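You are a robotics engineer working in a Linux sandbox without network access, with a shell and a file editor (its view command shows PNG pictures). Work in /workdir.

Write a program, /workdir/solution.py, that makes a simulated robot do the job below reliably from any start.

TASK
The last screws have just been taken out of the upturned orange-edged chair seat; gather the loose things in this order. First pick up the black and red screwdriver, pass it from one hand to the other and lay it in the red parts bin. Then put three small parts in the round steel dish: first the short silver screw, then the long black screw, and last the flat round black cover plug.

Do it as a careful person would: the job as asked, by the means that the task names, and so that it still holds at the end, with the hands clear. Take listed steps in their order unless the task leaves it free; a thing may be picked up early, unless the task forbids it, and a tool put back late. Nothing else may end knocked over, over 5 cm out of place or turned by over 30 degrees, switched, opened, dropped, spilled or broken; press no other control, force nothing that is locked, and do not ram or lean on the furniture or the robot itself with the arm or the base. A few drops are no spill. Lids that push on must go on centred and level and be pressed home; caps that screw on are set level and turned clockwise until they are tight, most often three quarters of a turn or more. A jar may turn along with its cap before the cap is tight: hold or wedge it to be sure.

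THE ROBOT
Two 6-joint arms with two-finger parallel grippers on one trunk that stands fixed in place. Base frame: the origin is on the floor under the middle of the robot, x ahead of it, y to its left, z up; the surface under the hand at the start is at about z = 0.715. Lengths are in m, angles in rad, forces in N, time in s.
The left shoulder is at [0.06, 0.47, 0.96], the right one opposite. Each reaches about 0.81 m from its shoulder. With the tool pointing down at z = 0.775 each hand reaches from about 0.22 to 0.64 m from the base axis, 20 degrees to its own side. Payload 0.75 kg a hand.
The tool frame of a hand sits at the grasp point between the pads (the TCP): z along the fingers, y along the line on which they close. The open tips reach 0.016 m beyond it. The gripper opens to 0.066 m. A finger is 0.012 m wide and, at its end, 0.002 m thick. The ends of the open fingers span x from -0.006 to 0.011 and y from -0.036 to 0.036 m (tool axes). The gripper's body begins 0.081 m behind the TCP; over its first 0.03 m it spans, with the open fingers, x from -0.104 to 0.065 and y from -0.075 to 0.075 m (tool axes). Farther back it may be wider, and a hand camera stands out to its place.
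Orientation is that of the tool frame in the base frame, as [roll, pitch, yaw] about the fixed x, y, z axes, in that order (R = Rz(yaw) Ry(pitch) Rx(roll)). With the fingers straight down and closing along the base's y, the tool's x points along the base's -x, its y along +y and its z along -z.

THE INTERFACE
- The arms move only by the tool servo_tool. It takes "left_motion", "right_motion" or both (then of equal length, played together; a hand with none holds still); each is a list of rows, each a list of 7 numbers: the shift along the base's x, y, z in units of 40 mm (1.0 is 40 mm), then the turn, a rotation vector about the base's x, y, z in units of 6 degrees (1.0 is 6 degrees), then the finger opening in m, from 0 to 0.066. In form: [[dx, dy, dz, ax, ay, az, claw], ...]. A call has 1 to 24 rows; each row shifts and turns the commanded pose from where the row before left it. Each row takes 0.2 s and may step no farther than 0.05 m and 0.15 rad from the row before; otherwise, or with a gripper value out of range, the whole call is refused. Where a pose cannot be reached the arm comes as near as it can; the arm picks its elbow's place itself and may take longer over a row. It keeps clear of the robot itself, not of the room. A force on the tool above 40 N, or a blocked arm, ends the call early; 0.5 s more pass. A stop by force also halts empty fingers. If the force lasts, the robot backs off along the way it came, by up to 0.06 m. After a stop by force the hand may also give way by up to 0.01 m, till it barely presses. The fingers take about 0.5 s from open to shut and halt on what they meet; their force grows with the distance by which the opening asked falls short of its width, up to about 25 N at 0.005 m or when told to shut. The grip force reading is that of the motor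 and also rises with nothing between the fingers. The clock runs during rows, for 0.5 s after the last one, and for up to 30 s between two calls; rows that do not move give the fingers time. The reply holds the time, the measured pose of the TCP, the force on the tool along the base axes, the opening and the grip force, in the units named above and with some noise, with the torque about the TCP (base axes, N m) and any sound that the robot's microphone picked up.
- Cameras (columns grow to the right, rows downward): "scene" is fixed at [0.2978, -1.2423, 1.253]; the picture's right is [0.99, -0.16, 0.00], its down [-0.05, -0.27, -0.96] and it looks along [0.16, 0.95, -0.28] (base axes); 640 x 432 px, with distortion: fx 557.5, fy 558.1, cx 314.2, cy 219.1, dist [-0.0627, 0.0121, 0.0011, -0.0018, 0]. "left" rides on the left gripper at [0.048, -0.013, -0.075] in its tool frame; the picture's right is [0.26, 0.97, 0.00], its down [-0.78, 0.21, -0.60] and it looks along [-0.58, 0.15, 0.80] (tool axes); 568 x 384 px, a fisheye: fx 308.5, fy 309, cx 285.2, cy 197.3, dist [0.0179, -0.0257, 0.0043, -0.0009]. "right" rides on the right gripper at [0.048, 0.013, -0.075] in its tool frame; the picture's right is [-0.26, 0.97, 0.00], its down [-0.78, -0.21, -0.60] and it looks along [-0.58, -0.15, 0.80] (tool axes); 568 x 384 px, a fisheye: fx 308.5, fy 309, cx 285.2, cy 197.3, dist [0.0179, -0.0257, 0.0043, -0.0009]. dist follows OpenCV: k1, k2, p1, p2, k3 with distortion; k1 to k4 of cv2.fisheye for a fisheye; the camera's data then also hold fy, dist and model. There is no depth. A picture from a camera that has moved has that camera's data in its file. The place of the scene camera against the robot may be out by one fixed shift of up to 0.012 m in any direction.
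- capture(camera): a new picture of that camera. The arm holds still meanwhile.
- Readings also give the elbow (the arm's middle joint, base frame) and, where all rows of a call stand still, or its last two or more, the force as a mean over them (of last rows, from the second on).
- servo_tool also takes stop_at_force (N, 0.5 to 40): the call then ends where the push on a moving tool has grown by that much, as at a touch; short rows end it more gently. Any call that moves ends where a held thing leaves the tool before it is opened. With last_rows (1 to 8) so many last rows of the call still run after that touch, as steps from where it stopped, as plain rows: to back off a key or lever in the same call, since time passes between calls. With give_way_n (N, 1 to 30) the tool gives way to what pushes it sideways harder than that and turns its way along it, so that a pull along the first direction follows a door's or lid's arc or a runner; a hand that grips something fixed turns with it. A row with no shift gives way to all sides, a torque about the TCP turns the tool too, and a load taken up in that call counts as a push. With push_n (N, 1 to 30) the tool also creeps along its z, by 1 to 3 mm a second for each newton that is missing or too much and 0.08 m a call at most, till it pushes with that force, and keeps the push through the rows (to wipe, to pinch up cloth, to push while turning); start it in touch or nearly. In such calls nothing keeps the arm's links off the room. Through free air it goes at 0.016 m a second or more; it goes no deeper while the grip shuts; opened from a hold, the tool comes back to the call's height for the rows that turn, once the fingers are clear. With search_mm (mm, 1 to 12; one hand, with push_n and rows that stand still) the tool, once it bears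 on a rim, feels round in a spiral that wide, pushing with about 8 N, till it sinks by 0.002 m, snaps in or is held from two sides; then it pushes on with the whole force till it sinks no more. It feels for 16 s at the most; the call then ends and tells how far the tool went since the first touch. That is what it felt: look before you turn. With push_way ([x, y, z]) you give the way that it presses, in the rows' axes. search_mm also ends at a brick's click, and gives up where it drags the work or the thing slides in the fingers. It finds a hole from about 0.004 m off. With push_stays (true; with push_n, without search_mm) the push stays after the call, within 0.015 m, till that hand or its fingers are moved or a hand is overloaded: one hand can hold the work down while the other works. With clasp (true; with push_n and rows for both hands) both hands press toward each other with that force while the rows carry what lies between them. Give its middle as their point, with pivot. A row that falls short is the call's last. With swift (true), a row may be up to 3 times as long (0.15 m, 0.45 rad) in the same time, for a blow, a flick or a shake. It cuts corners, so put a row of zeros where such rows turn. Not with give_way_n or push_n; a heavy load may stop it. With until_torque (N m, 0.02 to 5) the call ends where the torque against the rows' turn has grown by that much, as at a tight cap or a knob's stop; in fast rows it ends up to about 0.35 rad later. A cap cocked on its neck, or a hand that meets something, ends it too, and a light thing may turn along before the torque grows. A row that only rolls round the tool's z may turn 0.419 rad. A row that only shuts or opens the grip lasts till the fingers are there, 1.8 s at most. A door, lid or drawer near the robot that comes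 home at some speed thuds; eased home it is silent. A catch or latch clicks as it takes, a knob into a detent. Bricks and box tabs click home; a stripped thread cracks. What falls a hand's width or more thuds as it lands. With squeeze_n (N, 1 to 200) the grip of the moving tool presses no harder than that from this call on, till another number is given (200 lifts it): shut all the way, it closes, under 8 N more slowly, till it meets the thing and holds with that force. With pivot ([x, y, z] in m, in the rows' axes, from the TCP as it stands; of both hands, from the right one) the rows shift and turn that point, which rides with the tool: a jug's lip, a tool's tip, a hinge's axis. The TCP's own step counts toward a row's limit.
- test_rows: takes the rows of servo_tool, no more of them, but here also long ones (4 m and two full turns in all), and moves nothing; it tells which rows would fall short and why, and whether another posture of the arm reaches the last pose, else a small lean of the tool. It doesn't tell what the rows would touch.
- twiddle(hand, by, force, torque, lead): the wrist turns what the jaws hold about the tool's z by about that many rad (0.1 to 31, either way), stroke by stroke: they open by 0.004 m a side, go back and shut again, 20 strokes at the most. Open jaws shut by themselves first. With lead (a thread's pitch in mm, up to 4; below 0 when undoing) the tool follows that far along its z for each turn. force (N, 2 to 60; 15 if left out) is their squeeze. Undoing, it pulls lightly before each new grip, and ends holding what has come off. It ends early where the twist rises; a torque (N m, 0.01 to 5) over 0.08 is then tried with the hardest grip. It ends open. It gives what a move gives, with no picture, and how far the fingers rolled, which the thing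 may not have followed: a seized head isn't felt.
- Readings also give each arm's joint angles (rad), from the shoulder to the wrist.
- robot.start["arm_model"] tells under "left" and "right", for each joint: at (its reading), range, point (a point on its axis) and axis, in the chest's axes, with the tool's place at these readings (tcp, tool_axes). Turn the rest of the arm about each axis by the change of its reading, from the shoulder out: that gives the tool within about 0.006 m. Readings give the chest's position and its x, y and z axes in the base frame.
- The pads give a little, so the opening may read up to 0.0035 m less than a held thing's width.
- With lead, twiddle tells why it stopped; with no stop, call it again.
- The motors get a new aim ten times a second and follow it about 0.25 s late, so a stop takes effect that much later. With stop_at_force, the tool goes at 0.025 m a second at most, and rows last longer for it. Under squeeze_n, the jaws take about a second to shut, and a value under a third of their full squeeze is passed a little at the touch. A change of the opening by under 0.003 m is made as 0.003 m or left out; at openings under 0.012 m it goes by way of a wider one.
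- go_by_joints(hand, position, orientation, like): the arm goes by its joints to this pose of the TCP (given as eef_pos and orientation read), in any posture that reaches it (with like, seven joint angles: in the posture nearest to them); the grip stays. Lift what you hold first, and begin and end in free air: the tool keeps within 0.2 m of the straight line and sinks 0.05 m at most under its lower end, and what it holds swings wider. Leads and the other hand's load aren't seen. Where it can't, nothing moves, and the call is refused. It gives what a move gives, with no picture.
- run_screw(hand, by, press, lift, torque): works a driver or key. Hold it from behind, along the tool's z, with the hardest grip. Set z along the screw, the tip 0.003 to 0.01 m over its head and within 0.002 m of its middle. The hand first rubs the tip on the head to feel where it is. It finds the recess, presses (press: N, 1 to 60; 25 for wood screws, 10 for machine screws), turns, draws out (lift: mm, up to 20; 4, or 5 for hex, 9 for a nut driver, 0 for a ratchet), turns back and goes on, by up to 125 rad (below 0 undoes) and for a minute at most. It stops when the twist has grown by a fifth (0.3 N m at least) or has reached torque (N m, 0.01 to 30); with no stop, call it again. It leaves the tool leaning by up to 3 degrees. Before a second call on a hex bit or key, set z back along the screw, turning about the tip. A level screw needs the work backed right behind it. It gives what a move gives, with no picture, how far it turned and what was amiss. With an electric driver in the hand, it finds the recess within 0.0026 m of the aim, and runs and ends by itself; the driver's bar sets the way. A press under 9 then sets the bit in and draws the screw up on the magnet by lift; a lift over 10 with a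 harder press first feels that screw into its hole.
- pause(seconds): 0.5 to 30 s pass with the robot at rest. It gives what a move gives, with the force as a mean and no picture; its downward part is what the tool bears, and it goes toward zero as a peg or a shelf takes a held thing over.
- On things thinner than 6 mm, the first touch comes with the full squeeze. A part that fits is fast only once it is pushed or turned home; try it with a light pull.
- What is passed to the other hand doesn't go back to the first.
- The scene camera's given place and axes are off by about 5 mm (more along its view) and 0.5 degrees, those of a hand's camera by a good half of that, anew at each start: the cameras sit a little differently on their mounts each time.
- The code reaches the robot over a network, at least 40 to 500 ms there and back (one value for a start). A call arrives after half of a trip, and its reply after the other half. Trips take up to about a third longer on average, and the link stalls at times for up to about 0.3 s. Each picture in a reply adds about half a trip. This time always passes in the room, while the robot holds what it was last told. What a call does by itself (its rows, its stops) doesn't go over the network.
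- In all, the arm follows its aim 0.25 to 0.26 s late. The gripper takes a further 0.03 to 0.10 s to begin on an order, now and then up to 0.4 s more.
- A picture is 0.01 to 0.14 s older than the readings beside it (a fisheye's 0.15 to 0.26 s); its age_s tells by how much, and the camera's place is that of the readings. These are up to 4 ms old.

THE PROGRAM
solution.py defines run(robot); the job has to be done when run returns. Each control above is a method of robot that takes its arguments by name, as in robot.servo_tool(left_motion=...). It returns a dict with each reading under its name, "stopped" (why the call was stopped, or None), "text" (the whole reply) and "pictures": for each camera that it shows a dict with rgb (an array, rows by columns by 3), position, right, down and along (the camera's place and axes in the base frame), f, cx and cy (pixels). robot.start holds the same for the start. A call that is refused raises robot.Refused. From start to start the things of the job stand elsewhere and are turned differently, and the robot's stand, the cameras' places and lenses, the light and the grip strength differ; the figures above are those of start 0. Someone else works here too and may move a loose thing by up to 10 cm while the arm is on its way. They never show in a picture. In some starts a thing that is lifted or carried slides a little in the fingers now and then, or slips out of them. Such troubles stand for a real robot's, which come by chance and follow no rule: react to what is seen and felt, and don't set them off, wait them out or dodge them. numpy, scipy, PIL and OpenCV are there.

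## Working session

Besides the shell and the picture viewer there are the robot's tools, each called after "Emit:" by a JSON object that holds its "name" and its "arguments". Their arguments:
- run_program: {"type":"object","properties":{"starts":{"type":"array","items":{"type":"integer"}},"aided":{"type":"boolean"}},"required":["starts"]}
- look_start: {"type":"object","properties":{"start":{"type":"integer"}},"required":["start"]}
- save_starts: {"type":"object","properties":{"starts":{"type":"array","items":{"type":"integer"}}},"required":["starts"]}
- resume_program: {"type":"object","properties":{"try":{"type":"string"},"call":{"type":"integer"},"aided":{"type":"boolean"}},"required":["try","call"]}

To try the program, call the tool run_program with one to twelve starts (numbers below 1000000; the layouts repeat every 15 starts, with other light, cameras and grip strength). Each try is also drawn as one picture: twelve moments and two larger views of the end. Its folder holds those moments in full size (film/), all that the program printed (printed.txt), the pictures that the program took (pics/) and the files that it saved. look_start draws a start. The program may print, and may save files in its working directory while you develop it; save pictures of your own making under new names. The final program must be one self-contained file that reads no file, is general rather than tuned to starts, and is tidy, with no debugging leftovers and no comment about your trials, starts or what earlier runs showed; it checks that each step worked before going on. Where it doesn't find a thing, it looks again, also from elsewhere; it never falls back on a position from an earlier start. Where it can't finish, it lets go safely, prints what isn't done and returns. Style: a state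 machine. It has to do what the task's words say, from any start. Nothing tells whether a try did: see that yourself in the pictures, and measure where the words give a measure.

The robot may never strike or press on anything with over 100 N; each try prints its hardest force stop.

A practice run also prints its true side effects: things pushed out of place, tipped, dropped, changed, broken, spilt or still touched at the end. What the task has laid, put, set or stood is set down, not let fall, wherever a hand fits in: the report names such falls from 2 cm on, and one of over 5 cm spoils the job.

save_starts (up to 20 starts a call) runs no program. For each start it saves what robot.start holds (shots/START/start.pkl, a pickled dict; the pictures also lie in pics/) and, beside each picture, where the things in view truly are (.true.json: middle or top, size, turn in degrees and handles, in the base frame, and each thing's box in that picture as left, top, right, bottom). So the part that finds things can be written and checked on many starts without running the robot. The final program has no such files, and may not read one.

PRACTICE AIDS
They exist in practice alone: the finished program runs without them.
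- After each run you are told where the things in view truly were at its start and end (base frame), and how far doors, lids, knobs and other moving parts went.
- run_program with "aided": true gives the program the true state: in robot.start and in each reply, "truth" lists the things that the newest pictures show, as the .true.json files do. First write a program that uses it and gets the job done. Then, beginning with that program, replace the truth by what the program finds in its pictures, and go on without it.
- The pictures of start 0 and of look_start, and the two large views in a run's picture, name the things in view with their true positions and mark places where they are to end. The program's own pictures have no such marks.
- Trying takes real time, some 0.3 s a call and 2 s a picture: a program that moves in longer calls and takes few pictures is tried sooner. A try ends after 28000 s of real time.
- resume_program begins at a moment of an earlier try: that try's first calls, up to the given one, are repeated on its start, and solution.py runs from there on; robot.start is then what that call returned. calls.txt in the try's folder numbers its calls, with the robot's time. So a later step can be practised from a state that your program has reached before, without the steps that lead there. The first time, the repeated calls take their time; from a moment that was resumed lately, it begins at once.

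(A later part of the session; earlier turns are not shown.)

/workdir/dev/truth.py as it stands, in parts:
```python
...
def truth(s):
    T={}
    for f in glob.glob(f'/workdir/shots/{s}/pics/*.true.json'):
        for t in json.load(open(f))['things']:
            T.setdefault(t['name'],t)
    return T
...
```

```bash
cd /workdir/dev; cat parts/20_view* parts/25_seat* parts/30_calib*; cat dbg.py; cat t11.py; cat t25.py; cat x5.py; cat load.py
```

```text
# ---------------------------------------------------------------- pictures

def finger_points(points, side, gap):
    """Points of a finger (x, depth from the plane of its tip, z) in the tool frame."""
    return (np.asarray(points) + [0, gap / 2, 0]) * [1, side, 1]


class Sheet(namedtuple("Sheet", "rgb seen corner pitch z")):
    """A picture redrawn on a level plane, with columns along x and rows along y."""

    def place(self, pixels):
        return at_height(self.corner + np.asarray(pixels) * self.pitch, self.z)

    def places(self):
        return self.place(np.dstack(np.indices(self.seen.shape)[::-1]))

    def pixel(self, places):
        return (np.asarray(places)[..., :2] - self.corner) / self.pitch

    def inside(self, outline):
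        mask = np.zeros(self.seen.shape, np.uint8)
        return cv2.fillPoly(mask, [np.round(self.pixel(outline)).astype(np.int32)], 1) > 0


class View:
    """A picture of a hand camera, with the joint readings at which it was taken."""

    FINGER_SECTIONS = [(0.0157, -0.002, 0.008, 0.0, 0.0025), (-0.007, -0.0103, 0.0126, 0.002, 0.012),
                       (-0.03, -0.0186, 0.0172, 0.0045, 0.022), (-0.042, -0.023, 0.02, 0.0057, 0.03),
                       (-0.05, -0.026, 0.03, 0.006, 0.04), (-0.058, -0.029, 0.034, 0.006, 0.04),
                       (-0.068, -0.028, 0.031, 0.006, 0.045), (-0.09, -0.02, 0.02, 0.006, 0.045)]

    load=()  #DBG
    def __init__(self, arm, picture):
        self.arm, self.gap, self.load, self.rgb = arm, arm.gap, arm.load, picture["rgb"]
        self.focal = np.array([picture["f"], picture["fy"]])
        self.middle = np.array([picture["cx"], picture["cy"]])
        self.bulge = np.r_[np.asarray(picture["dist"])[3::-1], 1.0]
        self.joints = arm.inverse(stated_pose(picture).then(arm.stated_mount.inverse()))
        self.nudge = np.zeros(6)
        self.patterns = {}
        self.refresh()

    def camera_at(self, error, nudge):
        mount = self.arm.mount.nudged(np.r_[0, 0, 0, error[10:]])
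        return self.arm.true_pose(self.joints, error).nudged(nudge).then(mount)

    def refresh(self):
        self.camera = self.camera_at(self.arm.error, self.nudge)

    def lens(self, local):
        off_axis = length(local[..., :2]) + 1e-12
        angle = np.minimum(np.arctan2(off_axis, local[..., 2]), 1.6)
        radius = angle * np.polyval(self.bulge, angle ** 2)
        return self.middle + self.focal * local[..., :2] * (radius / off_axis)[..., None]

    def project(self, points):
        return self.lens(self.camera.into(points))

    def rays(self, pixels):
        flat = (pixels - self.middle) / self.focal
        radius = angle = length(flat)[..., None] + 1e-12
        for _ in range(8):
            angle = radius / np.polyval(self.bulge, angle ** 2)
        return np.concatenate([flat / radius * np.sin(angle), np.cos(angle)], axis=-1) @ self.camera.R.T

    def slide_to(self, points, z):
        """Slides points along their lines of sight to the height z."""
        sight = points - self.camera.p
        return self.camera.p + sight * ((z - self.camera.p[2]) / sight[..., 2:])

    def target(self, z):
        """The middle of what this view shows well of a level plane."""
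        return at_height(self.camera.p + 0.8 * (self.camera.p[2] - z) * self.camera.R[:, 2], z)

    def paint_hull(self, mask, local, value):
        hull = cv2.convexHull(np.round(self.lens(local)).astype(np.int32))
        cv2.fillConvexPoly(mask, hull, value)

    def clear(self):
        """Mask of the pixels that the hand's own fingers and their load leave free."""
        mask = np.ones(self.rgb.shape[:2], np.uint8)
        rings = np.array([[(x, y, z) for x in (x0, x1) for y in np.linspace(y0, y1, 4)]
                          for z, x0, x1, y0, y1 in self.FINGER_SECTIONS])
        for side, k in itertools.product((-1, 1), range(len(rings) - 1)):
            piece = finger_points(rings[k:k + 2].reshape(-1, 3), side, self.gap)
            self.paint_hull(mask, self.arm.mount.into(piece), 0)
        corners = 0.8 * np.array(list(itertools.product((-1, 1), repeat=3)))
        for k in range(len(self.load)):
            piece = np.vstack([ball[:3] + ball[3] * corners for ball in self.load[k:k + 2]])
            self.paint_hull(mask, self.arm.mount.into(piece), 0)
        return cv2.erode(mask, np.ones((7, 7)), borderValue=0)

    def sheet(self, middle, half, pitch, z, coarsest=0.003):
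        """The square round `middle` as it would look from above if it all lay at the height z."""
        corner = np.asarray(middle[:2]) - half
        steps = np.arange(int(2 * half / pitch) + 1, dtype=np.float32) * pitch
        local = self.camera.into(at_height(corner + np.dstack(np.meshgrid(steps, steps)), z))
        pixels = self.lens(local).astype(np.float32)
        grain = (local ** 2).sum(-1) / max(self.camera.p[2] - z, 1e-3) / self.focal[0]
        seen = (cv2.remap(self.clear(), pixels, None, cv2.INTER_NEAREST) > 0) & (grain < coarsest)
        smooth = cv2.GaussianBlur(self.rgb, (0, 0), max(0.4 * pitch / grain.min(), 0.3))
        rgb = cv2.remap(smooth, pixels, None, cv2.INTER_CUBIC, borderMode=cv2.BORDER_REPLICATE)
        return Sheet(rgb, seen, corner, pitch, z)


def sample(image, pixels):
    return map_coordinates(image, [pixels[..., 1], pixels[..., 0]], order=1, mode="nearest")


def disc(radius):
    size = 2 * int(round(radius)) + 1
    return cv2.getStructuringElement(cv2.MORPH_ELLIPSE, (size, size))


def morph(mask, operation, radius):
    return cv2.morphologyEx(mask.astype(np.uint8), operation, disc(radius)) > 0


def bulk(mask, radius):
    """The part of a mask that discs of this radius fit into."""
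    core = cv2.distanceTransform(mask.astype(np.uint8), cv2.DIST_L2, 5) > radius
    return cv2.distanceTransform((~core).astype(np.uint8), cv2.DIST_L2, 5) <= radius + 1


def tints(rgb, blur=1.0):
    """Log brightness, log of red over green and log of green over blue."""
    logs = np.log(cv2.GaussianBlur(rgb.astype(np.float32), (0, 0), blur) + 6)
    return logs.mean(-1), logs[..., 0] - logs[..., 1], logs[..., 1] - logs[..., 2]


Colours = namedtuple("Colours", "orange red wood glare dark")


def colours(rgb):
    light, red, yellow = tints(rgb)
    return Colours(orange=(red > 0.6) & (yellow > 0.4), red=(red > 0.38) & (yellow < 0.36),
                   wood=(red > 0.02) & (red < 0.4) & (yellow > 0.17) & (yellow < 0.8),
                   glare=(red < 0.4) & (yellow > 0.06) & (light > np.log(165)),
                   dark=(red < 0.17) & (yellow < 0.17) & (light < np.log(140)))


def largest_patch(mask):
    count, labels, stats, _ = cv2.connectedComponentsWithStats(mask.astype(np.uint8))
    if count < 2:
        return mask
    return labels == 1 + stats[1:, cv2.CC_STAT_AREA].argmax()


# ---------------------------------------------------------------- the seat

class Seat:
    """The seat as an upright prism, from the outline of its orange edge."""

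    def __init__(self, views):
        sheets = [view.sheet((0.75, 0.1), 0.56, 0.004, SEAT_Z, coarsest=0.012) for view in views]
        share = Colours(*np.sum([np.array(colours(sheet.rgb)) & sheet.seen for sheet in sheets], axis=0)
                        / np.maximum(np.sum([sheet.seen for sheet in sheets], axis=0), 1))
        fabric = largest_patch(morph(morph(share.dark > 0.6, cv2.MORPH_CLOSE, 1), cv2.MORPH_OPEN, 5))
        near = cv2.distanceTransform((~fabric).astype(np.uint8), cv2.DIST_L2, 3) * sheets[0].pitch
        edge = (share.orange > 0.3) & (share.wood < 0.2) & (near < 0.1)
        if fabric.sum() < 3000 or edge.sum() < 50:
            raise Trouble("the seat is not in sight")
        hull = cv2.convexHull(cv2.findNonZero((edge | (near < 0.02)).astype(np.uint8)))
        self.outline = sheets[0].place(hull[:, 0])[:, :2]
        self.middle = (self.outline.min(0) + self.outline.max(0)) / 2
        self.normals = np.array([rot_z(a)[:2, 0] for a in np.linspace(0, 2 * np.pi, 32, endpoint=False)])
        self.extents = (self.outline @ self.normals.T).max(0)

    def beyond(self, points):
        """How far points lie outside the outline, seen from above."""
        return (points[..., :2] @ self.normals.T - self.extents).max(-1)

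    def ground(self, point):
        return SEAT_Z if self.beyond(point) < 0 else TABLE_Z

    def surface(self, view, sheet, margin=0.03):
        """The part of a sheet that shows the seat's fabric or the bare table, whichever it is drawn on."""
        if sheet.z >= SEAT_Z:
            free = sheet.inside(self.outline)
        else:
            shadow = np.vstack([self.outline, view.slide_to(at_height(self.outline, SEAT_Z), sheet.z)[:, :2]])
            free = ~sheet.inside(cv2.convexHull(shadow.astype(np.float32))[:, 0])
        return cv2.distanceTransform(free.astype(np.uint8), cv2.DIST_L2, 3) * sheet.pitch > margin


# ---------------------------------------------------------------- calibration

FINGER_EDGES = [((0.0170, 0.0219, -0.030), (0.0078, 0.0023, 0.0157), 14),
                ((0.0078, 0.0, 0.0157), (-0.0020, 0.0, 0.0157), 8),
                ((-0.0020, 0.0, 0.0157), (-0.0221, 0.0056, -0.040), 14)]


def fit_mount(arm, views):
    """Finds where the camera sits on the hand from the outline of the open fingers."""
    image = cv2.GaussianBlur(np.mean([view.rgb.max(-1) for view in views], axis=0), (0, 0), 0.8)
    points, ahead = [], []
    for side, (start, end, count) in itertools.product((-1, 1), FINGER_EDGES):
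        start, end = finger_points([start, end], side, OPEN)
        points.append(start + (end - start) * np.linspace(0.12, 0.88, count)[:, None])
        ahead.append(points[-1] - 0.01 * side * (end - start))
    points, ahead = np.vstack(points), np.vstack(ahead)

    def outline(step):
        mount = arm.stated_mount.nudged(step)
        pixels = views[0].lens(mount.into(points))
        return pixels, unit(views[0].lens(mount.into(ahead)) - pixels)[:, ::-1] * [1, -1]

    def contrast(step):
        pixels, outward = outline(step)
        ratio = (sample(image, pixels + 4 * outward) + 8) / (sample(image, pixels - 4 * outward) + 8)
        return np.clip(np.log(ratio), -0.6, 0.6).sum()

    shifts = np.arange(-0.009, 0.0091, 0.0015)
    step = max((np.r_[shift, 0, 0, 0] for shift in itertools.product(shifts, repeat=3)), key=contrast)
    for reach in (6, 3):
        pixels, outward = outline(step)
        across = pixels + np.arange(-reach, reach + 0.1, 0.25)[:, None, None] * outward
        rise = sample(image, across + outward) - sample(image, across - outward)
        edge = across[rise.argmax(0), np.arange(len(pixels))]
        step = least_squares(
            lambda s: np.r_[((outline(s)[0] - edge) * outward).sum(1), s[:3] / 0.02, s[3:] / 0.01],
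            step, loss="cauchy", x_scale=0.003).x
    arm.mount = arm.stated_mount.nudged(step)


class Calibration:
    """Learns the errors of both arms from patches of the seat and the table that several views share."""

    NUDGE_SPREAD = np.r_[[0.0006] * 3, [0.0025] * 3]
    PATCH = 18

    def __init__(self, arms, views, seat):
        self.arms, self.views = arms, list(views)
        for pitch, slack, tolerances in ((0.0018, 0.08, (40, 20, 10, 5, 3, 2)), (0.0015, 0.03, (10, 5, 2, 1)),
                                         (0.0011, 0.008, (3, 1, 1))):
            self.matches = []
            for view in views:
                self.describe(view, seat, pitch)
            for pair in itertools.combinations(range(len(views)), 2):
                self.match(pair, slack)
            self.solve(tolerances)

    def add(self, view, seat):
        """Ties a new view to the ones taken before."""
        self.describe(view, seat, 0.0011)
        nearest = np.argsort([length(other.camera.p - view.camera.p) for other in self.views])
        self.views.append(view)
        for other in [*nearest[:5], *nearest[5:20:3]]:
            self.match((len(self.views) - 1, other), 0.008)
        self.solve((3, 1, 1))

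    @staticmethod
    def describe(view, seat, pitch):
        """Keeps the fine pattern of each plane, as drawn with the present idea of the camera's pose."""
        for z in (SEAT_Z, TABLE_Z):
            sheet = view.sheet(np.round(view.target(z) / pitch) * pitch, pitch * 240, pitch, z, coarsest=2.4 * pitch)
            flat = morph(morph(colours(sheet.rgb).wood, cv2.MORPH_OPEN, 0.015 / pitch), cv2.MORPH_CLOSE, 2)
            mask = sheet.seen & (flat == (z == TABLE_Z)) & seat.surface(view, sheet)
            weight, light = mask.astype(np.float32), tints(sheet.rgb)[0]
            mean, share = (cv2.GaussianBlur(image, (0, 0), 5) for image in (light * weight, weight))
            pattern = np.tanh((light - mean / (share + 1e-6)) / 0.08) * weight
            view.patterns[z] = sheet._replace(rgb=pattern, seen=mask), view.camera

    def match(self, pair, slack):
        half = self.PATCH
        for z in (SEAT_Z, TABLE_Z):
            (first, camera_a), (second, camera_b) = (self.views[k].patterns[z] for k in pair)
            shift = np.c_[np.eye(2), np.round(first.pixel(second.corner))]
            other, seen = (cv2.warpAffine(image.astype(np.float32), shift, image.shape) for image in second[:2])
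            shared = cv2.blur(seen * first.seen, (2 * half, 2 * half), borderType=cv2.BORDER_CONSTANT) > 0.85
            spots = np.argwhere(shared[::half + 6, ::half + 6])[:, ::-1] * (half + 6.0)
            reach = int(slack / first.pitch)
            for spot in spots[::len(spots) // 60 + 1]:
                scores = cv2.matchTemplate(cv2.getRectSubPix(other, (2 * (half + reach) + 1,) * 2, tuple(spot)),
                                           cv2.getRectSubPix(first.rgb, (2 * half + 1,) * 2, tuple(spot)),
                                           cv2.TM_CCOEFF_NORMED)
                _, best, _, (column, row) = cv2.minMaxLoc(scores)
                if not (0.4 < best < 0.999 and 0 < row < 2 * reach and 0 < column < 2 * reach):
                    continue
                peak = scores[row - 1:row + 2, column - 1:column + 2]
                slope = np.array([peak[1, 2] - peak[1, 0], peak[2, 1] - peak[0, 1]]) / 2
                mixed = (peak[0, 2] + peak[2, 0] - peak[0, 0] - peak[2, 2]) / 4
                bend = np.array([[3 * best - peak[1].sum(), mixed], [mixed, 3 * best - peak[:, 1].sum()]])
                if np.linalg.eigvalsh(bend)[0] < 0.001:
                    continue
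                found = spot + [column - reach, row - reach] + np.linalg.solve(bend, slope)
                sureness = np.linalg.cholesky(bend).T * 6 * best / np.sqrt(1.2 - best) / first.pitch
                self.matches.append((pair, (camera_a.into(first.place(spot)), camera_b.into(first.place(found))),
                                     z, sureness))

    def solve(self, tolerances):
        """One robust Gauss-Newton step for each tolerance."""
        if len(self.matches) < 30:
            raise Trouble("the views have too little in common")
        pairs, rays, heights, sureness = map(np.array, zip(*self.matches))
        size = len(Arm.ERROR_SPREAD)
        spread = np.r_[np.tile(Arm.ERROR_SPREAD, 2), np.tile(self.NUDGE_SPREAD, len(self.views))]
        columns = np.array([np.r_[size * self.arms.index(view.arm) + np.arange(size),
                                  2 * size + 6 * k + np.arange(6)] for k, view in enumerate(self.views)])

        def marks(values, misses=0.0):
            """Where each view puts its patches; the misses grow with nearness, so that shrinking gains nothing."""
            cameras = [view.camera_at(*np.split(own, [size])) for view, own in zip(self.views, values)]
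            places, axes = (np.array(part)[pairs] for part in zip(*cameras))
            sight = np.einsum("nkij,nkj->nki", axes, rays)
            stretch = np.abs((heights[:, None] - places[..., 2]) / sight[..., 2])
            spots = (places + sight * stretch[..., None])[..., :2]
            return np.einsum("nij,nkj->nik", sureness, spots) * [1, -1] - misses * np.log(stretch)[:, None] / 2

        for tolerance in tolerances:
            values = np.concatenate([arm.error for arm in self.arms] + [view.nudge for view in self.views])
            misses = marks(values[columns]).sum(2, keepdims=True)
            weights = 1 / (1 + (misses ** 2).sum((1, 2)) / (3 * tolerance) ** 2)
            slopes = np.stack([marks(values[columns] + probe, misses) for probe in 1e-5 * np.eye(size + 6)],
                              axis=-1) - marks(values[columns], misses)[..., None]
            slopes = csr_matrix(((slopes * weights[:, None, None, None]).ravel() / 1e-5,
                                 np.repeat(columns[pairs], 2, axis=0).ravel(),
                                 np.arange(2 * len(pairs) + 1) * 2 * (size + 6)), (2 * len(pairs), len(values)))
            values -= np.linalg.solve((slopes.T @ slopes).toarray() + np.diag(spread ** -2.0),
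                                      slopes.T @ (misses[..., 0] * weights[:, None]).ravel() + values / spread ** 2)
            for k, arm in enumerate(self.arms):
                arm.error = values[size * k:size * (k + 1)]
            for view, own in zip(self.views, columns):
                view.nudge = values[own[size:]]
                view.refresh()
        self.dbg=(pairs,heights,length(misses[...,0]))  #DBG


import pickle as _pk, time as _tm, traceback as _tb
np.set_printoptions(precision=4, suppress=True, linewidth=200)
_F = {}
def LOG(*a):
    if 'f' not in _F: _F['f'] = open('log.txt', 'w')
    print(f"[{_F.get('n',0)} {_F.get('t',0):.0f}]", *a, file=_F['f'], flush=True)
def SNAP(job, tag):
    if not SNAPS: return
    r = job.robot.capture(camera='scene')
    name = {'screwdriver': 'cross-head screwdriver', 'short silver screw': 'short screw', 'long black screw': 'long screw', 'cover plug': 'cover plug'}[job.todo[0].name]
    T = [(t['centre'], t['yaw'], t['tilt'], t['foot_top_z']) for t in r.get('truth', []) if t['name'] == name]
    ex = ''
    if isinstance(job.held, Driver):
        d = job.held.carried(job.arm.pose); ex = (d.place, round(np.degrees(bearing(d.axis))), round(np.degrees(np.arcsin(d.axis[2]))))
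    LOG('SNAP', tag, 'tcp', job.arm.pose.p, 'gap', job.arm.gap, 'true', T, 'believed', ex)
class _Spy:
    def __init__(s, robot): s.r, s.start, s.Refused = robot, robot.start, robot.Refused
    def __getattr__(s, k):
        def call(**kw):
            r = getattr(s.r, k)(**kw); _F['n'] = _F.get('n', 0) + 1; _F['t'] = r.get('time', _F.get('t', 0))
            if k == 'servo_tool':
                side = 'left' if 'left_motion' in kw else 'right'
                extra = [l for l in r['text'].split('\n') if l and not l.startswith(('left_', 'right_', 'time', 'chest'))]
                _F.setdefault('calls', []).append((_F['n'], side, kw, {a: b for a, b in r.items() if a not in ('pictures',)}))
                if r['stopped'] or any(w in ' '.join(extra) for w in ('reach', 'ound', 'thud')): LOG('!!', r['stopped'], extra, r[side + '_contact_force'])
            return r
        return call
def run(robot):
    _F.clear()
    job = Job(_Spy(robot)); t = _tm.process_time()
    try: job.run()
    except SystemExit: pass
    except Exception: LOG(_tb.format_exc()); print(_tb.format_exc()[-600:])
    LOG('END cpu', round(_tm.process_time() - t), [(a.error * 1000).round(1) for a in job.arms])
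    views = job.calibration.views if job.calibration else []
    _pk.dump(dict(start=robot.start, calls=_F.get('calls'), arms={a.side: (a.error, tuple(a.mount)) for a in job.arms},
                  views=[(v.arm.side, {k: (tuple(x) if k == 'camera' else x) for k, x in v.__dict__.items() if k not in ('arm', 'patterns')}) for v in views]), open('dump.pkl', 'wb'))
from load import *
from truth import truth
S.LOG=lambda *a: print('   ',a[1].split('.')[1],*a[2:])
start,arms,views,seat0=pickle.load(open('/workdir/dev/cal_5.pkl','rb')); c0=np.array(views[-1].T['short screw']['centre'][:2])
import copy
def world(s):
    T=truth(s); rb=Fake(pickle.load(open(f'/workdir/shots/{s}/start.pkl','rb'))); L,R=S.Arm(rb,'left'),S.Arm(rb,'right')
    sc=S.Scene(); seat=copy.deepcopy(seat0); d=np.array(T['cross-head screwdriver']['centre'][:2])-[0.166,0.068]-c0; seat.outline=seat.outline+d; seat.extents=seat.extents+seat.normals@d; sc.seat=seat
    b=T['parts bin']; sc.bin=S.Bin(S.Pose(S.at_height(b['centre'],S.TABLE_Z),S.rot_z(np.radians(b['yaw']))),1); sc.dish=S.Dish(S.at_height(T['parts dish']['centre'],S.Dish.FLOOR_Z),1)
    D=T['cross-head screwdriver']; h=np.radians(D['yaw']); p=np.array(D['centre'][:2])-0.05*np.array([np.cos(h),np.sin(h)])
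    return T,L,R,sc,S.Driver.lying(*p,h,S.SEAT_Z),c0+d
if __name__=='__main__':
  for s in map(int,sys.argv[1:]):
    T,L,R,sc,drv,sh=world(s); t=time.time()
    print(s,'bin dist %.2f rel yaw %.0f'%(S.length((sc.bin.place-R.shoulder)[:2]),np.degrees(S.wrap(S.bearing(sc.bin.frame.R[:,1])-R.bearing_to(sc.bin.place)))))
    for st in (0.045,0.065,0.12):
        pose=sc.pinch(L,drv.at(st),S.SEAT_Z,0.003,S.bearing(drv.axis),0.03,0.06)
        if pose: break
    print('   st',st,'dist %.3f'%S.length((drv.at(0.045)-L.shoulder)[:2]))
    w=sc.neck_grip(R)
    try: sc.meeting(L,drv.between_fingers(pose) if st<0.1 else S.grip_on(0.045,0.4),R,w)
    except Exception as e: print('   ',e)
    print('    t',round(time.time()-t),flush=True)
from load import *
from built import *
import re
D=pickle.load(open('/workdir/runs/020_start12/keep.pkl','rb')); E=[]
for side,pose,gap,sw,lean,text in D:
    pose=Pose(*pose); m=re.search(r"\(row (\d+): ([^;]*); short by ([\d.]+)",text)
    if m and "body" not in m[2]: continue
    if m and int(m[1])<3: continue
    sh=0.007*22 if not m else 0.007*(int(m[1])-2)-float(m[3])
    E.append((side,pose.shifted([-sh,0,0]),gap,sw,lean,m is None))
if __name__=='__main__':
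    print(len(D),len(E),sum(e[5] for e in E))
    hd=np.array([np.degrees(bearing(np.cross(e[1].R[:,1],UP))) for e in E]); tip=np.array([e[1].out(FINGERTIP) for e in E]); ln=np.array([e[4] for e in E])
    cl=[];wh=[]
    for e in E:
        s=hand_spheres(e[1],e[2]); d=length(np.maximum(s[:,:3:2]-Scene.STAND,0))-s[:,3]; cl.append(d.min()); wh.append(d.argmin()-72)
    cl=np.array(cl)
    lo=(tip[:,2]<0.73)&np.array([e[0]=='right' for e in E])
    for h in range(-180,180,30):
        I=[i for i in np.argsort(ln) if lo[i] and h<=hd[i]<h+30]
        print(h,' '.join(f"({hd[i]:.0f},{ln[i]:.2f}:{tip[i,0]*1000:.0f}{'*'*E[i][5]}|{cl[i]*1000:.0f})" for i in I))
    for z in (0.75,0.79,0.83):
        I=np.abs(tip[:,2]-z)<0.005; ok=np.array([e[5] for e in E])
        print(z,'hit',np.sort(cl[I&~ok]*1000).round(),'free',np.sort(cl[I&ok]*1000).round()[:10])
def run(robot):
    import re
    job=Job(robot); rng=np.random.default_rng(0); D=[]
    for a in job.arms:
        p=np.array([0.36,a.shoulder[1]*0.55,0.95]); a.follow(a.swing_path(a.joints,a.joints_for(Pose(p,downward(a.bearing_to(p),0)))),0.038)
        for k in range(330 if a is job.right else 120):
            y=rng.uniform(-0.2,0.1)*(1 if a is job.right else -1); z=rng.choice([0.72,0.72,0.72,0.75,0.79,0.83]); sw=rng.uniform(-2.6,2.6); lean=rng.uniform(-0.5,0.6); gap=rng.choice([0.0,0.038,0.038,0.066])
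            p=np.array([0.345,y,z]); R=downward(a.bearing_to(np.array([0.25,y]))+sw,lean); pose=Pose.holding(FINGERTIP,p,R)
            if min(a.room(pose),a.room(pose.shifted([-0.13,0,0])))<0: continue
            rows=[]; c=a.command
            for q in np.linspace(a.joints,a.joints_for(pose),3)[1:]:
                s=c.step_to(a.forward(q)); c=a.forward(q); rows.append([*(s[:3]/0.04),*(np.degrees(s[3:])/6),float(gap)])
            rows+=[[-0.007/0.04,0,0,0,0,0,float(gap)]]*22
            r=robot.test_rows(**{a.side+'_motion':rows})
            D.append((a.side,tuple(pose),gap,sw,lean,r['text']))
            if len(D)<3: print({k:str(v)[:500] for k,v in r.items()})
        job.park(a)
    _pk.dump(D,open('keep.pkl','wb'))
import sys,glob,pickle,types,time
sys.path.insert(0,'/workdir/dev')
from util import montage
import numpy as np, cv2
np.set_printoptions(precision=4,suppress=True,linewidth=200)
def build(upto='99'):
    src=''.join(open(f).read() for f in sorted(glob.glob('/workdir/dev/parts/*.py')) if f.split('/')[-1][:2]<=upto)
    open('/workdir/dev/built.py','w').write(src)
    return src
build()
import built as S
class Fake:
    def __init__(s,start): s.start=start
def load(path):
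    start,log=pickle.load(open(path,'rb'))
    rb=Fake(start); arms={k:S.Arm(rb,k) for k in ('left','right')}
    views=[]
    for tag,side,gap,pic,T in log:
        arms[side].gap=gap; v=S.View(arms[side],pic); v.tag=tag; v.T=T; views.append(v)
    return start,arms,views
def run_views(run):
    d=pickle.load(open(f'/workdir/runs/{run}/dump.pkl','rb')); rb=Fake(d['start']); arms={k:S.Arm(rb,k) for k in ('left','right')}
    for k,(e,m) in d['arms'].items(): arms[k].error=e; arms[k].mount=S.Pose(*m)
    views=[]
    for side,dd in d['views']:
        v=S.View.__new__(S.View); v.__dict__.update(dd); v.camera=S.Pose(*dd['camera']); v.arm=arms[side]; v.patterns={}; views.append(v)
    return arms,views,S.Seat(views[:11])
```

```bash
cd /workdir/dev; export OMP_NUM_THREADS=1; python t25.py; ls /workdir/runs | tail -30; cat truth.py; cat lg.sh; cat pics.py
```

```text
337 337 56
-180 (-176,-0.49:344|-17) (-167,-0.49:343|-14) (-157,-0.45:334|-12) (-166,-0.28:326|-12) (-174,-0.25:325|-13) (-171,-0.21:320|-12) (-175,-0.21:318|-15) (-154,-0.10:292|-14) (-178,0.21:195|-1) (-165,0.21:204|-1) (-155,0.36:201|0)
-150 (-149,-0.04:276|-14) (-150,-0.03:276|-14) (-147,-0.03:272|-14)
-120 (-91,-0.16:255|1)
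-90 (-73,-0.45:243|0) (-89,-0.44:254|0) (-82,-0.36:251|0) (-68,-0.33:243|-0) (-66,-0.13:248|-3) (-81,-0.05:255|-1) (-63,0.10:258|-3) (-60,0.50:277|-3) (-60,0.51:277|-3) (-60,0.57:280|-2)
-60 (-44,-0.48:210|-2) (-44,-0.38:216|-4) (-54,-0.29:233|-3) (-38,-0.29:215|-6) (-43,-0.08:234|-8) (-46,0.24:260|-7) (-37,0.34:266|-6) (-54,0.35:270|-4) (-35,0.35:265|-7) (-39,0.41:272|-5) (-30,0.48:273|-7) (-39,0.57:284|-4) (-56,0.60:284|-2)
-30 (-20,-0.50:191*|-4) (-20,-0.46:191*|-8) (-3,-0.45:191*|-4) (-5,-0.42:191*|-8) (-16,-0.37:197|-10) (-17,-0.25:210|-10) (-22,-0.19:214|-13) (-5,-0.06:234|-4) (-28,0.02:231|-14) (-13,0.17:255|-6) (-3,0.28:265|-4) (-26,0.36:260|-13) (-7,0.41:272|-7) (-5,0.53:280|-7)
0 (23,-0.23:217|-5) (20,-0.17:225|-4) (7,-0.12:230|-2) (0,-0.09:233|-0) (4,0.00:242|-2) (13,0.15:257|-2) (7,0.23:263|-3) (28,0.24:259|-5) (9,0.33:270|-4) (18,0.41:273|-6) (13,0.43:275|-6) (27,0.44:272|-6)
30 (59,-0.29:234|-5) (34,-0.21:219|-5) (50,-0.14:235|-7) (31,-0.08:232|-4) (32,0.02:240|-5) (58,0.17:258|-6) (50,0.42:272|-7)
60 (75,-0.42:242|-3) (73,-0.39:242|-3) (65,-0.30:239|-4) (83,-0.17:252|-2) (79,-0.13:251|-3) (61,0.05:252|-6) (73,0.15:258|-4) (72,0.17:259|-4) (66,0.24:263|-4) (85,0.47:258|-2)
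90 (93,-0.47:256|-1) (92,-0.39:255|-1) (105,-0.28:263|1) (100,-0.20:260|1) (110,-0.20:262|1) (110,-0.19:262|1) (99,-0.14:258|1) (95,-0.08:256|0) (114,0.08:251|2) (104,0.15:251|0) (108,0.22:248|1) (120,0.24:241|3) (113,0.28:245|3) (93,0.39:252|-0) (107,0.50:241|2) (100,0.54:247|2)
120 (148,-0.36:319|-10) (150,-0.36:321|-10) (129,-0.28:286|-7) (121,-0.15:261|-9) (126,-0.13:266|-12) (123,-0.10:258|-10) (126,-0.09:262|-11) (149,-0.06:282|-13) (132,0.11:239|-5) (149,0.24:214|1) (144,0.36:210|5) (135,0.43:216|5) (123,0.52:225|5) (142,0.56:199|1)
150 (170,-0.32:329|-14) (155,-0.23:314|-10) (166,-0.11:299|-17) (170,-0.07:293|-17) (157,-0.06:288|-14) (156,0.02:224|-16) (164,0.12:211|-7) (178,0.35:191*|5) (180,0.36:191*|6) (172,0.45:191*|6)
0.75 hit [-20. -18. -16. -16. -16. -13. -13. -13. -13. -13. -12. -12. -12. -12. -12. -11. -11. -11. -11. -10. -10.  -9.  -8.  -8.  -7.  -7.  -6.  -6.  -6.  -5.  -5.  -5.  -5.  -5.  -4.  -4.  -4.  -4.  -4.
  -3.  -3.  -3.  -3.  -2.  -1.  -1.  -0.   4.   5.   5.   5.   9.] free [-8.  1.  3.  4.  4. 10.]
0.79 hit [-11. -11. -11. -11. -11. -11.  -9.  -9.  -9.  -9.  -8.  -7.  -6.  -6.  -6.  -6.  -6.  -6.  -5.  -5.  -5.  -5.  -5.  -5.  -4.  -4.  -4.  -4.  -4.  -4.  -4.  -4.  -4.  -3.  -3.  -2.  -2.  -0.   2.
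   3.   4.   4.   8.   9.   9.   9.  10.  12.  12.] free [-1. -0.  4.  5.  9.]
0.83 hit [-4. -3. -3. -3. -3. -3. -3. -3. -3. -3. -3. -2. -2.  5. 12. 13. 14.] free [-3. -3. -3. -3. -3. -3. -3. -3. -3. -3.]
009_start13
010_start13
011_start13
012_start1
013_start1
013_start9
014_start1
014_start9
015_start1
015_start9
016_start9
017_start0
017_start1
017_start2
017_start3
018_start0
018_start4
018_start5
018_start6
018_start7
018_start8
019_start10
019_start11
019_start12
019_start13
019_start14
019_start20
019_start21
019_start9
020_start12
import json,glob,pickle
def truth(s):
    T={}
    for f in glob.glob(f'/workdir/shots/{s}/pics/*.true.json'):
        for t in json.load(open(f))['things']:
            T.setdefault(t['name'],t)
    return T
if __name__=='__main__':
    names=set()
    for s in range(20): names|=set(truth(s))
    print(names)
    for n in ['cross-head screwdriver','parts bin','parts dish','short screw','long screw','cover plug','washer']:
        print(n)
        for s in range(20):
            t=truth(s).get(n)
            print('  ',s,t and (t['centre'],t['size'],t['yaw'],t['tilt'],t['foot_top_z']))
    for s in range(20):
        d=pickle.load(open(f'shots/{s}/start.pkl','rb'))
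        print(s,d['left_eef_pos'],d['left_orientation'],d['right_eef_pos'],d['right_orientation'],d['chest position'],d['pictures']['scene']['position'],d['pictures']['scene']['along'])
#!/bin/bash
# lg.sh run from-pattern
sed 's/Scene.//; s/.<locals>.cost//; s/.<locals>.<lambda>//; s/array//g; s/np.float[0-9]*//g; s/  */ /g' /workdir/runs/$1/log.txt | sed -n "/${2:-STATE}/,\$p" | grep -v "${3:-lookout}" | cut -c1-220
import sys,glob; sys.path.insert(0,'/workdir/dev')
from util import *
ims=[];lab=[]
for a in sys.argv[1:]:
    d,sl=a.split('@'); fs=sorted(glob.glob(f'/workdir/runs/{d}/pics/*.png'))
    for q in sl.split(','):
        for f in (eval(f'fs[{q}]') if ':' in q else [fs[int(q)]]): ims.append(np.array(Image.open(f).convert('RGB'))); lab.append(d+' '+str(fs.index(f))+' '+f.split('/')[-1])
montage(ims,3,'/workdir/dev/m.png',lab)
```

```bash
cd /workdir/dev; export OMP_NUM_THREADS=1; python - <<'E'
from truth import truth
import numpy as np
for s in range(15):
    T=truth(s)
    print(s,{k:(np.round(T[k]['centre'],3).tolist(),T[k]['yaw'],T[k].get('tilt')) for k in ('cover plug','short screw','long screw','parts dish') if k in T})
print(truth(0).keys())
print(truth(10))
E
```

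```text
0 {'cover plug': ([0.323, -0.032, 0.719], -94.0, 0), 'short screw': ([0.444, 0.15, 0.802], -90.0, 0), 'long screw': ([0.463, 0.03, 0.8], -90.0, 78), 'parts dish': ([0.358, -0.21, 0.727], 178.0, 0)}
1 {'cover plug': ([0.25, 0.011, 0.719], 92.0, 0), 'short screw': ([0.45, 0.191, 0.802], -90.0, 0), 'long screw': ([0.469, 0.071, 0.8], -90.0, 78), 'parts dish': ([0.299, -0.155, 0.727], 31.0, 0)}
2 {'cover plug': ([0.264, -0.029, 0.719], -162.0, 0), 'short screw': ([0.4, 0.113, 0.802], -90.0, 0), 'long screw': ([0.419, -0.007, 0.8], -90.0, 78), 'parts dish': ([0.343, -0.197, 0.727], 89.0, 0)}
3 {'cover plug': ([0.338, -0.055, 0.719], -173.0, 0), 'short screw': ([0.45, 0.144, 0.802], -90.0, 0), 'long screw': ([0.469, 0.024, 0.8], -90.0, 78), 'parts dish': ([0.423, -0.173, 0.727], 117.0, 0)}
4 {'cover plug': ([0.256, -0.055, 0.719], -134.0, 0), 'short screw': ([0.4, 0.098, 0.802], -90.0, 0), 'long screw': ([0.419, -0.022, 0.8], -90.0, 78), 'parts dish': ([0.381, -0.247, 0.727], -60.0, 0)}
5 {'cover plug': ([0.282, -0.014, 0.719], 44.0, 0), 'short screw': ([0.4, 0.089, 0.802], -90.0, 0), 'long screw': ([0.419, -0.031, 0.8], -90.0, 78), 'parts dish': ([0.345, -0.258, 0.727], 138.0, 0)}
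6 {'cover plug': ([0.313, -0.102, 0.719], 15.0, 0), 'short screw': ([0.55, 0.2, 0.802], -90.0, 0), 'long screw': ([0.569, 0.08, 0.8], -90.0, 78), 'parts dish': ([0.467, -0.162, 0.727], 168.0, 0)}
7 {'cover plug': ([0.251, -0.043, 0.719], 78.0, 0), 'short screw': ([0.414, 0.2, 0.802], -90.0, 0), 'long screw': ([0.433, 0.08, 0.8], -90.0, 78), 'parts dish': ([0.371, -0.132, 0.727], 90.0, 0)}
8 {'cover plug': ([0.322, -0.221, 0.719], 174.0, 0), 'short screw': ([0.45, 0.152, 0.802], -90.0, 0), 'long screw': ([0.469, 0.032, 0.8], -90.0, 78), 'parts dish': ([0.432, -0.198, 0.727], -21.0, 0)}
9 {'cover plug': ([0.284, -0.248, 0.719], 73.0, 0), 'short screw': ([0.45, 0.003, 0.802], -90.0, 0), 'long screw': ([0.469, -0.117, 0.8], -90.0, 78), 'parts dish': ([0.4, -0.338, 0.727], -59.0, 0)}
10 {'cover plug': ([0.222, -0.02, 0.719], -83.0, 0), 'short screw': ([0.4, 0.236, 0.802], -90.0, 0), 'long screw': ([0.419, 0.116, 0.8], -90.0, 78), 'parts dish': ([0.378, -0.121, 0.727], -84.0, 0)}
11 {'cover plug': ([0.259, -0.151, 0.719], 38.0, 0), 'short screw': ([0.407, 0.2, 0.802], -90.0, 0), 'long screw': ([0.426, 0.08, 0.8], -90.0, 78), 'parts dish': ([0.366, -0.168, 0.727], -83.0, 0)}
12 {'cover plug': ([0.229, 0.05, 0.719], 177.0, 0), 'short screw': ([0.368, 0.2, 0.802], -90.0, 0), 'long screw': ([0.387, 0.08, 0.8], -90.0, 78), 'parts dish': ([0.39, -0.213, 0.727], -55.0, 0)}
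13 {'cover plug': ([0.268, 0.033, 0.719], -166.0, 0), 'short screw': ([0.391, 0.2, 0.802], -90.0, 0), 'long screw': ([0.41, 0.08, 0.8], -90.0, 78), 'parts dish': ([0.32, -0.159, 0.727], 67.0, 0)}
14 {'cover plug': ([0.299, -0.134, 0.719], -163.0, 0), 'short screw': ([0.45, 0.075, 0.802], -90.0, 0), 'long screw': ([0.469, -0.045, 0.8], -90.0, 78), 'parts dish': ([0.383, -0.253, 0.727], -93.0, 0)}
dict_keys(['cross-head screwdriver', 'parts bin', 'short screw', 'parts dish', 'long screw', 'cover plug', 'front left wheel pair', 'castor', 'front right wheel pair', 'washer', 'front right castor hole'])
{'cross-head screwdriver': {'name': 'cross-head screwdriver', 'centre': [0.566, 0.304, 0.808], 'size': [0.234, 0.033, 0.033], 'yaw': -172.0, 'tilt': 3, 'foot_top_z': [0.785, 0.83], 'box': [89, 351, 281, 382]}, 'parts bin': {'name': 'parts bin', 'centre': [0.677, -0.263, 0.777], 'size': [0.15, 0.235, 0.125], 'yaw': 30.0, 'tilt': 0, 'foot_top_z': [0.715, 0.84], 'handles': [[0.735, -0.362, 0.78]], 'box': [130, 217, 231, 301]}, 'short screw': {'name': 'short screw', 'centre': [0.4, 0.236, 0.802], 'size': [0.014, 0.014, 0.016], 'yaw': -90.0, 'tilt': 0, 'foot_top_z': [0.795, 0.81], 'box': [312, 335, 322, 346]}, 'parts dish': {'name': 'parts dish', 'centre': [0.378, -0.121, 0.727], 'size': [0.124, 0.121, 0.023], 'yaw': -84.0, 'tilt': 0, 'foot_top_z': [0.715, 0.738], 'box': [286, 284, 347, 307]}, 'long screw': {'name': 'long screw', 'centre': [0.419, 0.116, 0.8], 'size': [0.014, 0.014, 0.024], 'yaw': -90.0, 'tilt': 78, 'foot_top_z': [0.79, 0.809], 'box': [293, 305, 308, 313]}, 'cover plug': {'name': 'cover plug', 'centre': [0.222, -0.02, 0.719], 'size': [0.022, 0.022, 0.009], 'yaw': -83.0, 'tilt': 0, 'foot_top_z': [0.715, 0.724], 'box': [397, 317, 409, 325]}, 'washer': {'name': 'washer',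 'centre': [0.3, -0.214, 0.716], 'size': [0.018, 0.018, 0.002], 'yaw': -90.0, 'tilt': 0, 'foot_top_z': [0.715, 0.717], 'box': [346, 286, 353, 290]}, 'chair seat': {'name': 'chair seat', 'centre': [0.584, 0.246, 0.763], 'size': [0.443, 0.542, 0.095], 'yaw': -90.0, 'tilt': 0, 'foot_top_z': [0.715, 0.81], 'box': [-20, 296, 394, 448]}}
```

```bash
cd /workdir/dev; ./lg.sh 019_start10 "STATE find_part" lookout | tail -60
```

```text
[160 442] approach 0.0 [ 3.2 -4. 22.8]
[161 443] !! None ["right hand out of reach, approached as far as the arm can: row 1 (row 1: the arm would meet the robot's body; short by 0.012 m and 0.0 rad)", "right joints allow a turn about the tool's z of: [3.316, 
[161 443] TROUBLE the right arm stopped short (None)
[161 443] STATE recover
[164 450] STATE find_part
[166 456] sight [(([ 0.2221, -0.0193, 0.7162]), ([0., 0., 1.]), (0.98))]
[168 459] sight [(([ 0.1817, -0.0028, 0.7162]), ([0., 0., 1.]), (0.68))]
[170 463] sight [(([ 0.2232, -0.0189, 0.7162]), ([0., 0., 1.]), (0.98))]
[170 463] joined [ 0.2226 -0.0191 0.7162] [0. 0. 1.] 0.9598866315174122
[170 463] STATE pick_part
[170 463] cheapest pinch 0.12 [1.221 0.214] 616
[173 471] shift [0. 0. 0.] 0
[174 474] approach 0.03 [-0.1 -1.9 0.6]
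[175 476] !! None ["right hand out of reach, approached as far as the arm can: row 3 (row 3: the arm would meet the robot's body; short by 0.006 m and 0.0 rad)", "right joints allow a turn about the tool's z of: [4.538, 
[175 476] approach 0.01 [ 1.2 -4.3 9.4]
[176 477] !! None ["right hand out of reach, approached as far as the arm can: row 1 (row 1: the arm would meet the robot's body; short by 0.003 m and 0.0 rad)", "right joints allow a turn about the tool's z of: [4.538, 
[176 477] approach 0.0 [ 2.9 -5.4 19.2]
[177 478] !! None ["right hand out of reach, approached as far as the arm can: row 1 (row 1: the arm would meet the robot's body; short by 0.01 m and 0.0 rad)", "right joints allow a turn about the tool's z of: [4.538, -
[177 478] approach + [ 3.4 -5.4 19.2]
[178 478] !! None ["right hand out of reach, approached as far as the arm can: row 1 (row 1: the arm would meet the robot's body; short by 0.01 m and 0.0 rad)", "right joints allow a turn about the tool's z of: [4.538, -
[178 478] TROUBLE the right arm stopped short (None)
[178 478] STATE recover
[181 486] STATE find_part
[183 491] sight [(([ 0.2222, -0.0198, 0.7162]), ([0., 0., 1.]), (0.98))]
[185 494] sight [(([ 0.1809, -0.0038, 0.7162]), ([0., 0., 1.]), (0.83))]
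[187 498] sight [(([ 0.2225, -0.0194, 0.7162]), ([0., 0., 1.]), (0.97)), (([0.1782, 0.014 , 0.7228]), ([-0., -0., -1.]), (0.71))]
[187 498] joined [ 0.2223 -0.0196 0.7162] [0. 0. 1.] 0.9723508674248814
[187 498] STATE pick_part
[187 498] cheapest pinch 0.12 [1.225 0.216] 560
[190 507] shift [0.2301 0.4736 0. ] 1
[191 510] approach 0.03 [-0.3 -2.1 -1.2]
[192 512] !! None ["right hand out of reach, approached as far as the arm can: row 3 (row 3: the arm would meet the robot's body; short by 0.004 m and 0.0 rad)", "right joints allow a turn about the tool's z of: [4.538, 
[192 512] approach 0.01 [ 1.5 -1.7 10. ]
[193 513] !! None ["right hand out of reach, approached as far as the arm can: row 1 (row 1: the arm would meet the robot's body; short by 0.003 m and 0.0 rad)", "right joints allow a turn about the tool's z of: [4.538, 
[193 513] approach 0.0 [ 3.1 -2.8 19.9]
[194 514] !! None ["right hand out of reach, approached as far as the arm can: row 1 (row 1: the arm would meet the robot's body; short by 0.01 m and 0.0 rad)", "right joints allow a turn about the tool's z of: [4.538, -
[194 514] approach + [ 3.2 -2.4 19.8]
[195 514] !! None ["right hand out of reach, approached as far as the arm can: row 1 (row 1: the arm would meet the robot's body; short by 0.01 m and 0.0 rad)", "right joints allow a turn about the tool's z of: [4.538, -
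[195 514] TROUBLE the right arm stopped short (None)
[195 514] STATE recover
[198 522] STATE find_part
[200 527] sight [(([ 0.2226, -0.0192, 0.7162]), ([0., 0., 1.]), (0.98))]
[202 530] sight [(([ 0.1792, -0.0052, 0.7162]), ([0., 0., 1.]), (0.8))]
[204 535] sight [(([ 0.222 , -0.0194, 0.7162]), ([0., 0., 1.]), (0.97)), (([0.1791, 0.0099, 0.7228]), ([-0., -0., -1.]), (0.76))]
[204 535] joined [ 0.2223 -0.0193 0.7162] [0. 0. 1.] 0.9664562566226461
[204 535] STATE pick_part
[204 535] cheapest pinch 0.12 [1.225 0.216] 560
[207 544] shift [0.4787 0.2906 0. ] 1
[208 547] approach 0.03 [-0.3 -1.7 -1.7]
[209 548] !! None ["right hand out of reach, approached as far as the arm can: row 3 (row 3: the arm would meet the robot's body; short by 0.004 m and 0.0 rad)", "right joints allow a turn about the tool's z of: [4.538, 
[209 548] approach 0.01 [ 2.1 -2.8 9. ]
[210 549] !! None ["right hand out of reach, approached as far as the arm can: row 1 (row 1: the arm would meet the robot's body; short by 0.004 m and 0.0 rad)", "right joints allow a turn about the tool's z of: [4.538, 
[210 549] approach 0.0 [ 3.7 -3.9 18.8]
[211 550] !! None ["right hand out of reach, approached as far as the arm can: row 1 (row 1: the arm would meet the robot's body; short by 0.01 m and 0.0 rad)", "right joints allow a turn about the tool's z of: [4.538, -
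[211 550] approach + [ 3.6 -3.4 18.8]
[212 551] !! None ["right hand out of reach, approached as far as the arm can: row 1 (row 1: the arm would meet the robot's body; short by 0.01 m and 0.0 rad)", "right joints allow a turn about the tool's z of: [4.538, -
[212 551] TROUBLE the right arm stopped short (None)
[212 551] STATE give_up
[215 558] STATE finish
[217 565] END cpu 117 [([ 10.1, 3.5, -0.7, -33.5, -7.9, 83.3, -1.9, 0.1, 0.4, 2.3, 0.4, -0.1, -0.5]), ([ -0.3, 1.1, 3. , 6.8, -11.8, -29.7, 1.9, -0.1, 0.2, -2.2, 0.4, 0.9, -2.7])]
```

```bash
cd /workdir/dev; ./lg.sh 019_start12 "STATE find_part" lookout | tail -42; ls /workdir/runs/019_start12 /workdir/runs/019_start12/film
```

```text
[152 412] STATE recover
[155 419] STATE find_part
[157 423] sight [(([0.2289, 0.0513, 0.7162]), ([0., 0., 1.]), (0.98))]
[159 427] sight [(([0.2288, 0.0514, 0.7162]), ([0., 0., 1.]), (0.97))]
[159 427] joined [0.2288 0.0514 0.7162] [0. 0. 1.] 0.9735511622050216
[159 427] STATE pick_part
[159 427] cheapest pinch 0.24 [-1.417 -0.163] 476
[161 432] shift [-0.2664 -0.0208 0. ] 1
[162 434] approach 0.03 [ 0.1 -1.6 -0.3]
[163 436] approach 0.01 [0.6 0.9 4.9]
[164 437] !! None ["right hand out of reach, approached as far as the arm can: row 1 (row 1: the arm would meet the robot's body; short by 0.004 m and 0.0 rad)", "right joints allow a turn about the tool's z of: [0.524, 
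[164 437] approach 0.0 [ 2.1 0.5 14.5]
[165 438] !! None ["right hand out of reach, approached as far as the arm can: row 1 (row 1: the arm would meet the robot's body; short by 0.008 m and 0.0 rad)", "right joints allow a turn about the tool's z of: [0.524, 
[165 438] approach + [ 2. 0.3 14.2]
[166 439] !! None ["right hand out of reach, approached as far as the arm can: row 1 (row 1: the arm would meet the robot's body; short by 0.007 m and 0.0 rad)", "right joints allow a turn about the tool's z of: [0.524, 
[166 439] approach + [ 1.8 0.1 14. ]
[167 440] !! None ["right hand out of reach, approached as far as the arm can: row 1 (row 1: the arm would meet the robot's body; short by 0.007 m and 0.0 rad)", "right joints allow a turn about the tool's z of: [0.524, 
[167 440] TROUBLE the right arm stopped short (None)
[167 440] STATE recover
[170 446] STATE find_part
[172 451] sight [(([0.229 , 0.0513, 0.7162]), ([0., 0., 1.]), (0.98))]
[174 454] sight [(([0.2285, 0.0512, 0.7162]), ([0., 0., 1.]), (0.97))]
[174 454] joined [0.2288 0.0512 0.7162] [0. 0. 1.] 0.9721911599159913
[174 454] STATE pick_part
[174 454] cheapest pinch 0.24 [-1.415 -0.163] 420
[176 459] shift [-0.3443 -0.4924 0. ] 1
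[177 462] approach 0.03 [1. 0.1 0.8]
[178 463] !! None ["right hand out of reach, approached as far as the arm can: row 4 (row 4: the arm would meet the robot's body; short by 0.004 m and 0.0 rad)", "right joints allow a turn about the tool's z of: [0.524, 
[178 463] approach 0.01 [0.2 0.1 4.2]
[179 464] !! None ["right hand out of reach, approached as far as the arm can: row 1 (row 1: the arm would meet the robot's body; short by 0.003 m and 0.0 rad)", "right joints allow a turn about the tool's z of: [0.524, 
[179 464] approach 0.0 [ 1.8 0.1 13.6]
[180 465] !! None ["right hand out of reach, approached as far as the arm can: row 1 (row 1: the arm would meet the robot's body; short by 0.007 m and 0.0 rad)", "right joints allow a turn about the tool's z of: [0.524, 
[180 465] approach + [ 1.8 0.1 13.2]
[181 466] !! None ["right hand out of reach, approached as far as the arm can: row 1 (row 1: the arm would meet the robot's body; short by 0.007 m and 0.0 rad)", "right joints allow a turn about the tool's z of: [0.524, 
[181 466] approach + [ 1.7 0. 13. ]
[182 466] !! None ["right hand out of reach, approached as far as the arm can: row 1 (row 1: the arm would meet the robot's body; short by 0.007 m and 0.0 rad)", "right joints allow a turn about the tool's z of: [0.524, 
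[182 466] approach + [ 1.6 -0.1 12.8]
[183 469] gap right 0.0
[185 473] TROUBLE the right fingers shut to 0 mm, which is no proper hold
[185 473] STATE give_up
[186 474] STATE finish
[188 481] END cpu 134 [([ 6.4, 2.5, -3.3, -8.2, -15.6, -6.7, -2.9, 1.7, 0.5, 0.3, 1.9, -3.5, -1.6]), ([-31.2, -10.9, 9.2, 100.1, 2.4, -49.9, 2.9, -1.7, -1.1, -4.8, 1. , -4.9, -1.3])]
/workdir/runs/019_start12:
calls.txt
dump.pkl
film
film.png
log.txt
pics
printed.txt
solution.py

/workdir/runs/019_start12/film:
00_0s.png
01_19s.png
02_67s.png
03_88s.png
04_137s.png
05_155s.png
06_212s.png
07_238s.png
08_282s.png
09_332s.png
10_415s.png
11_481s.png
```

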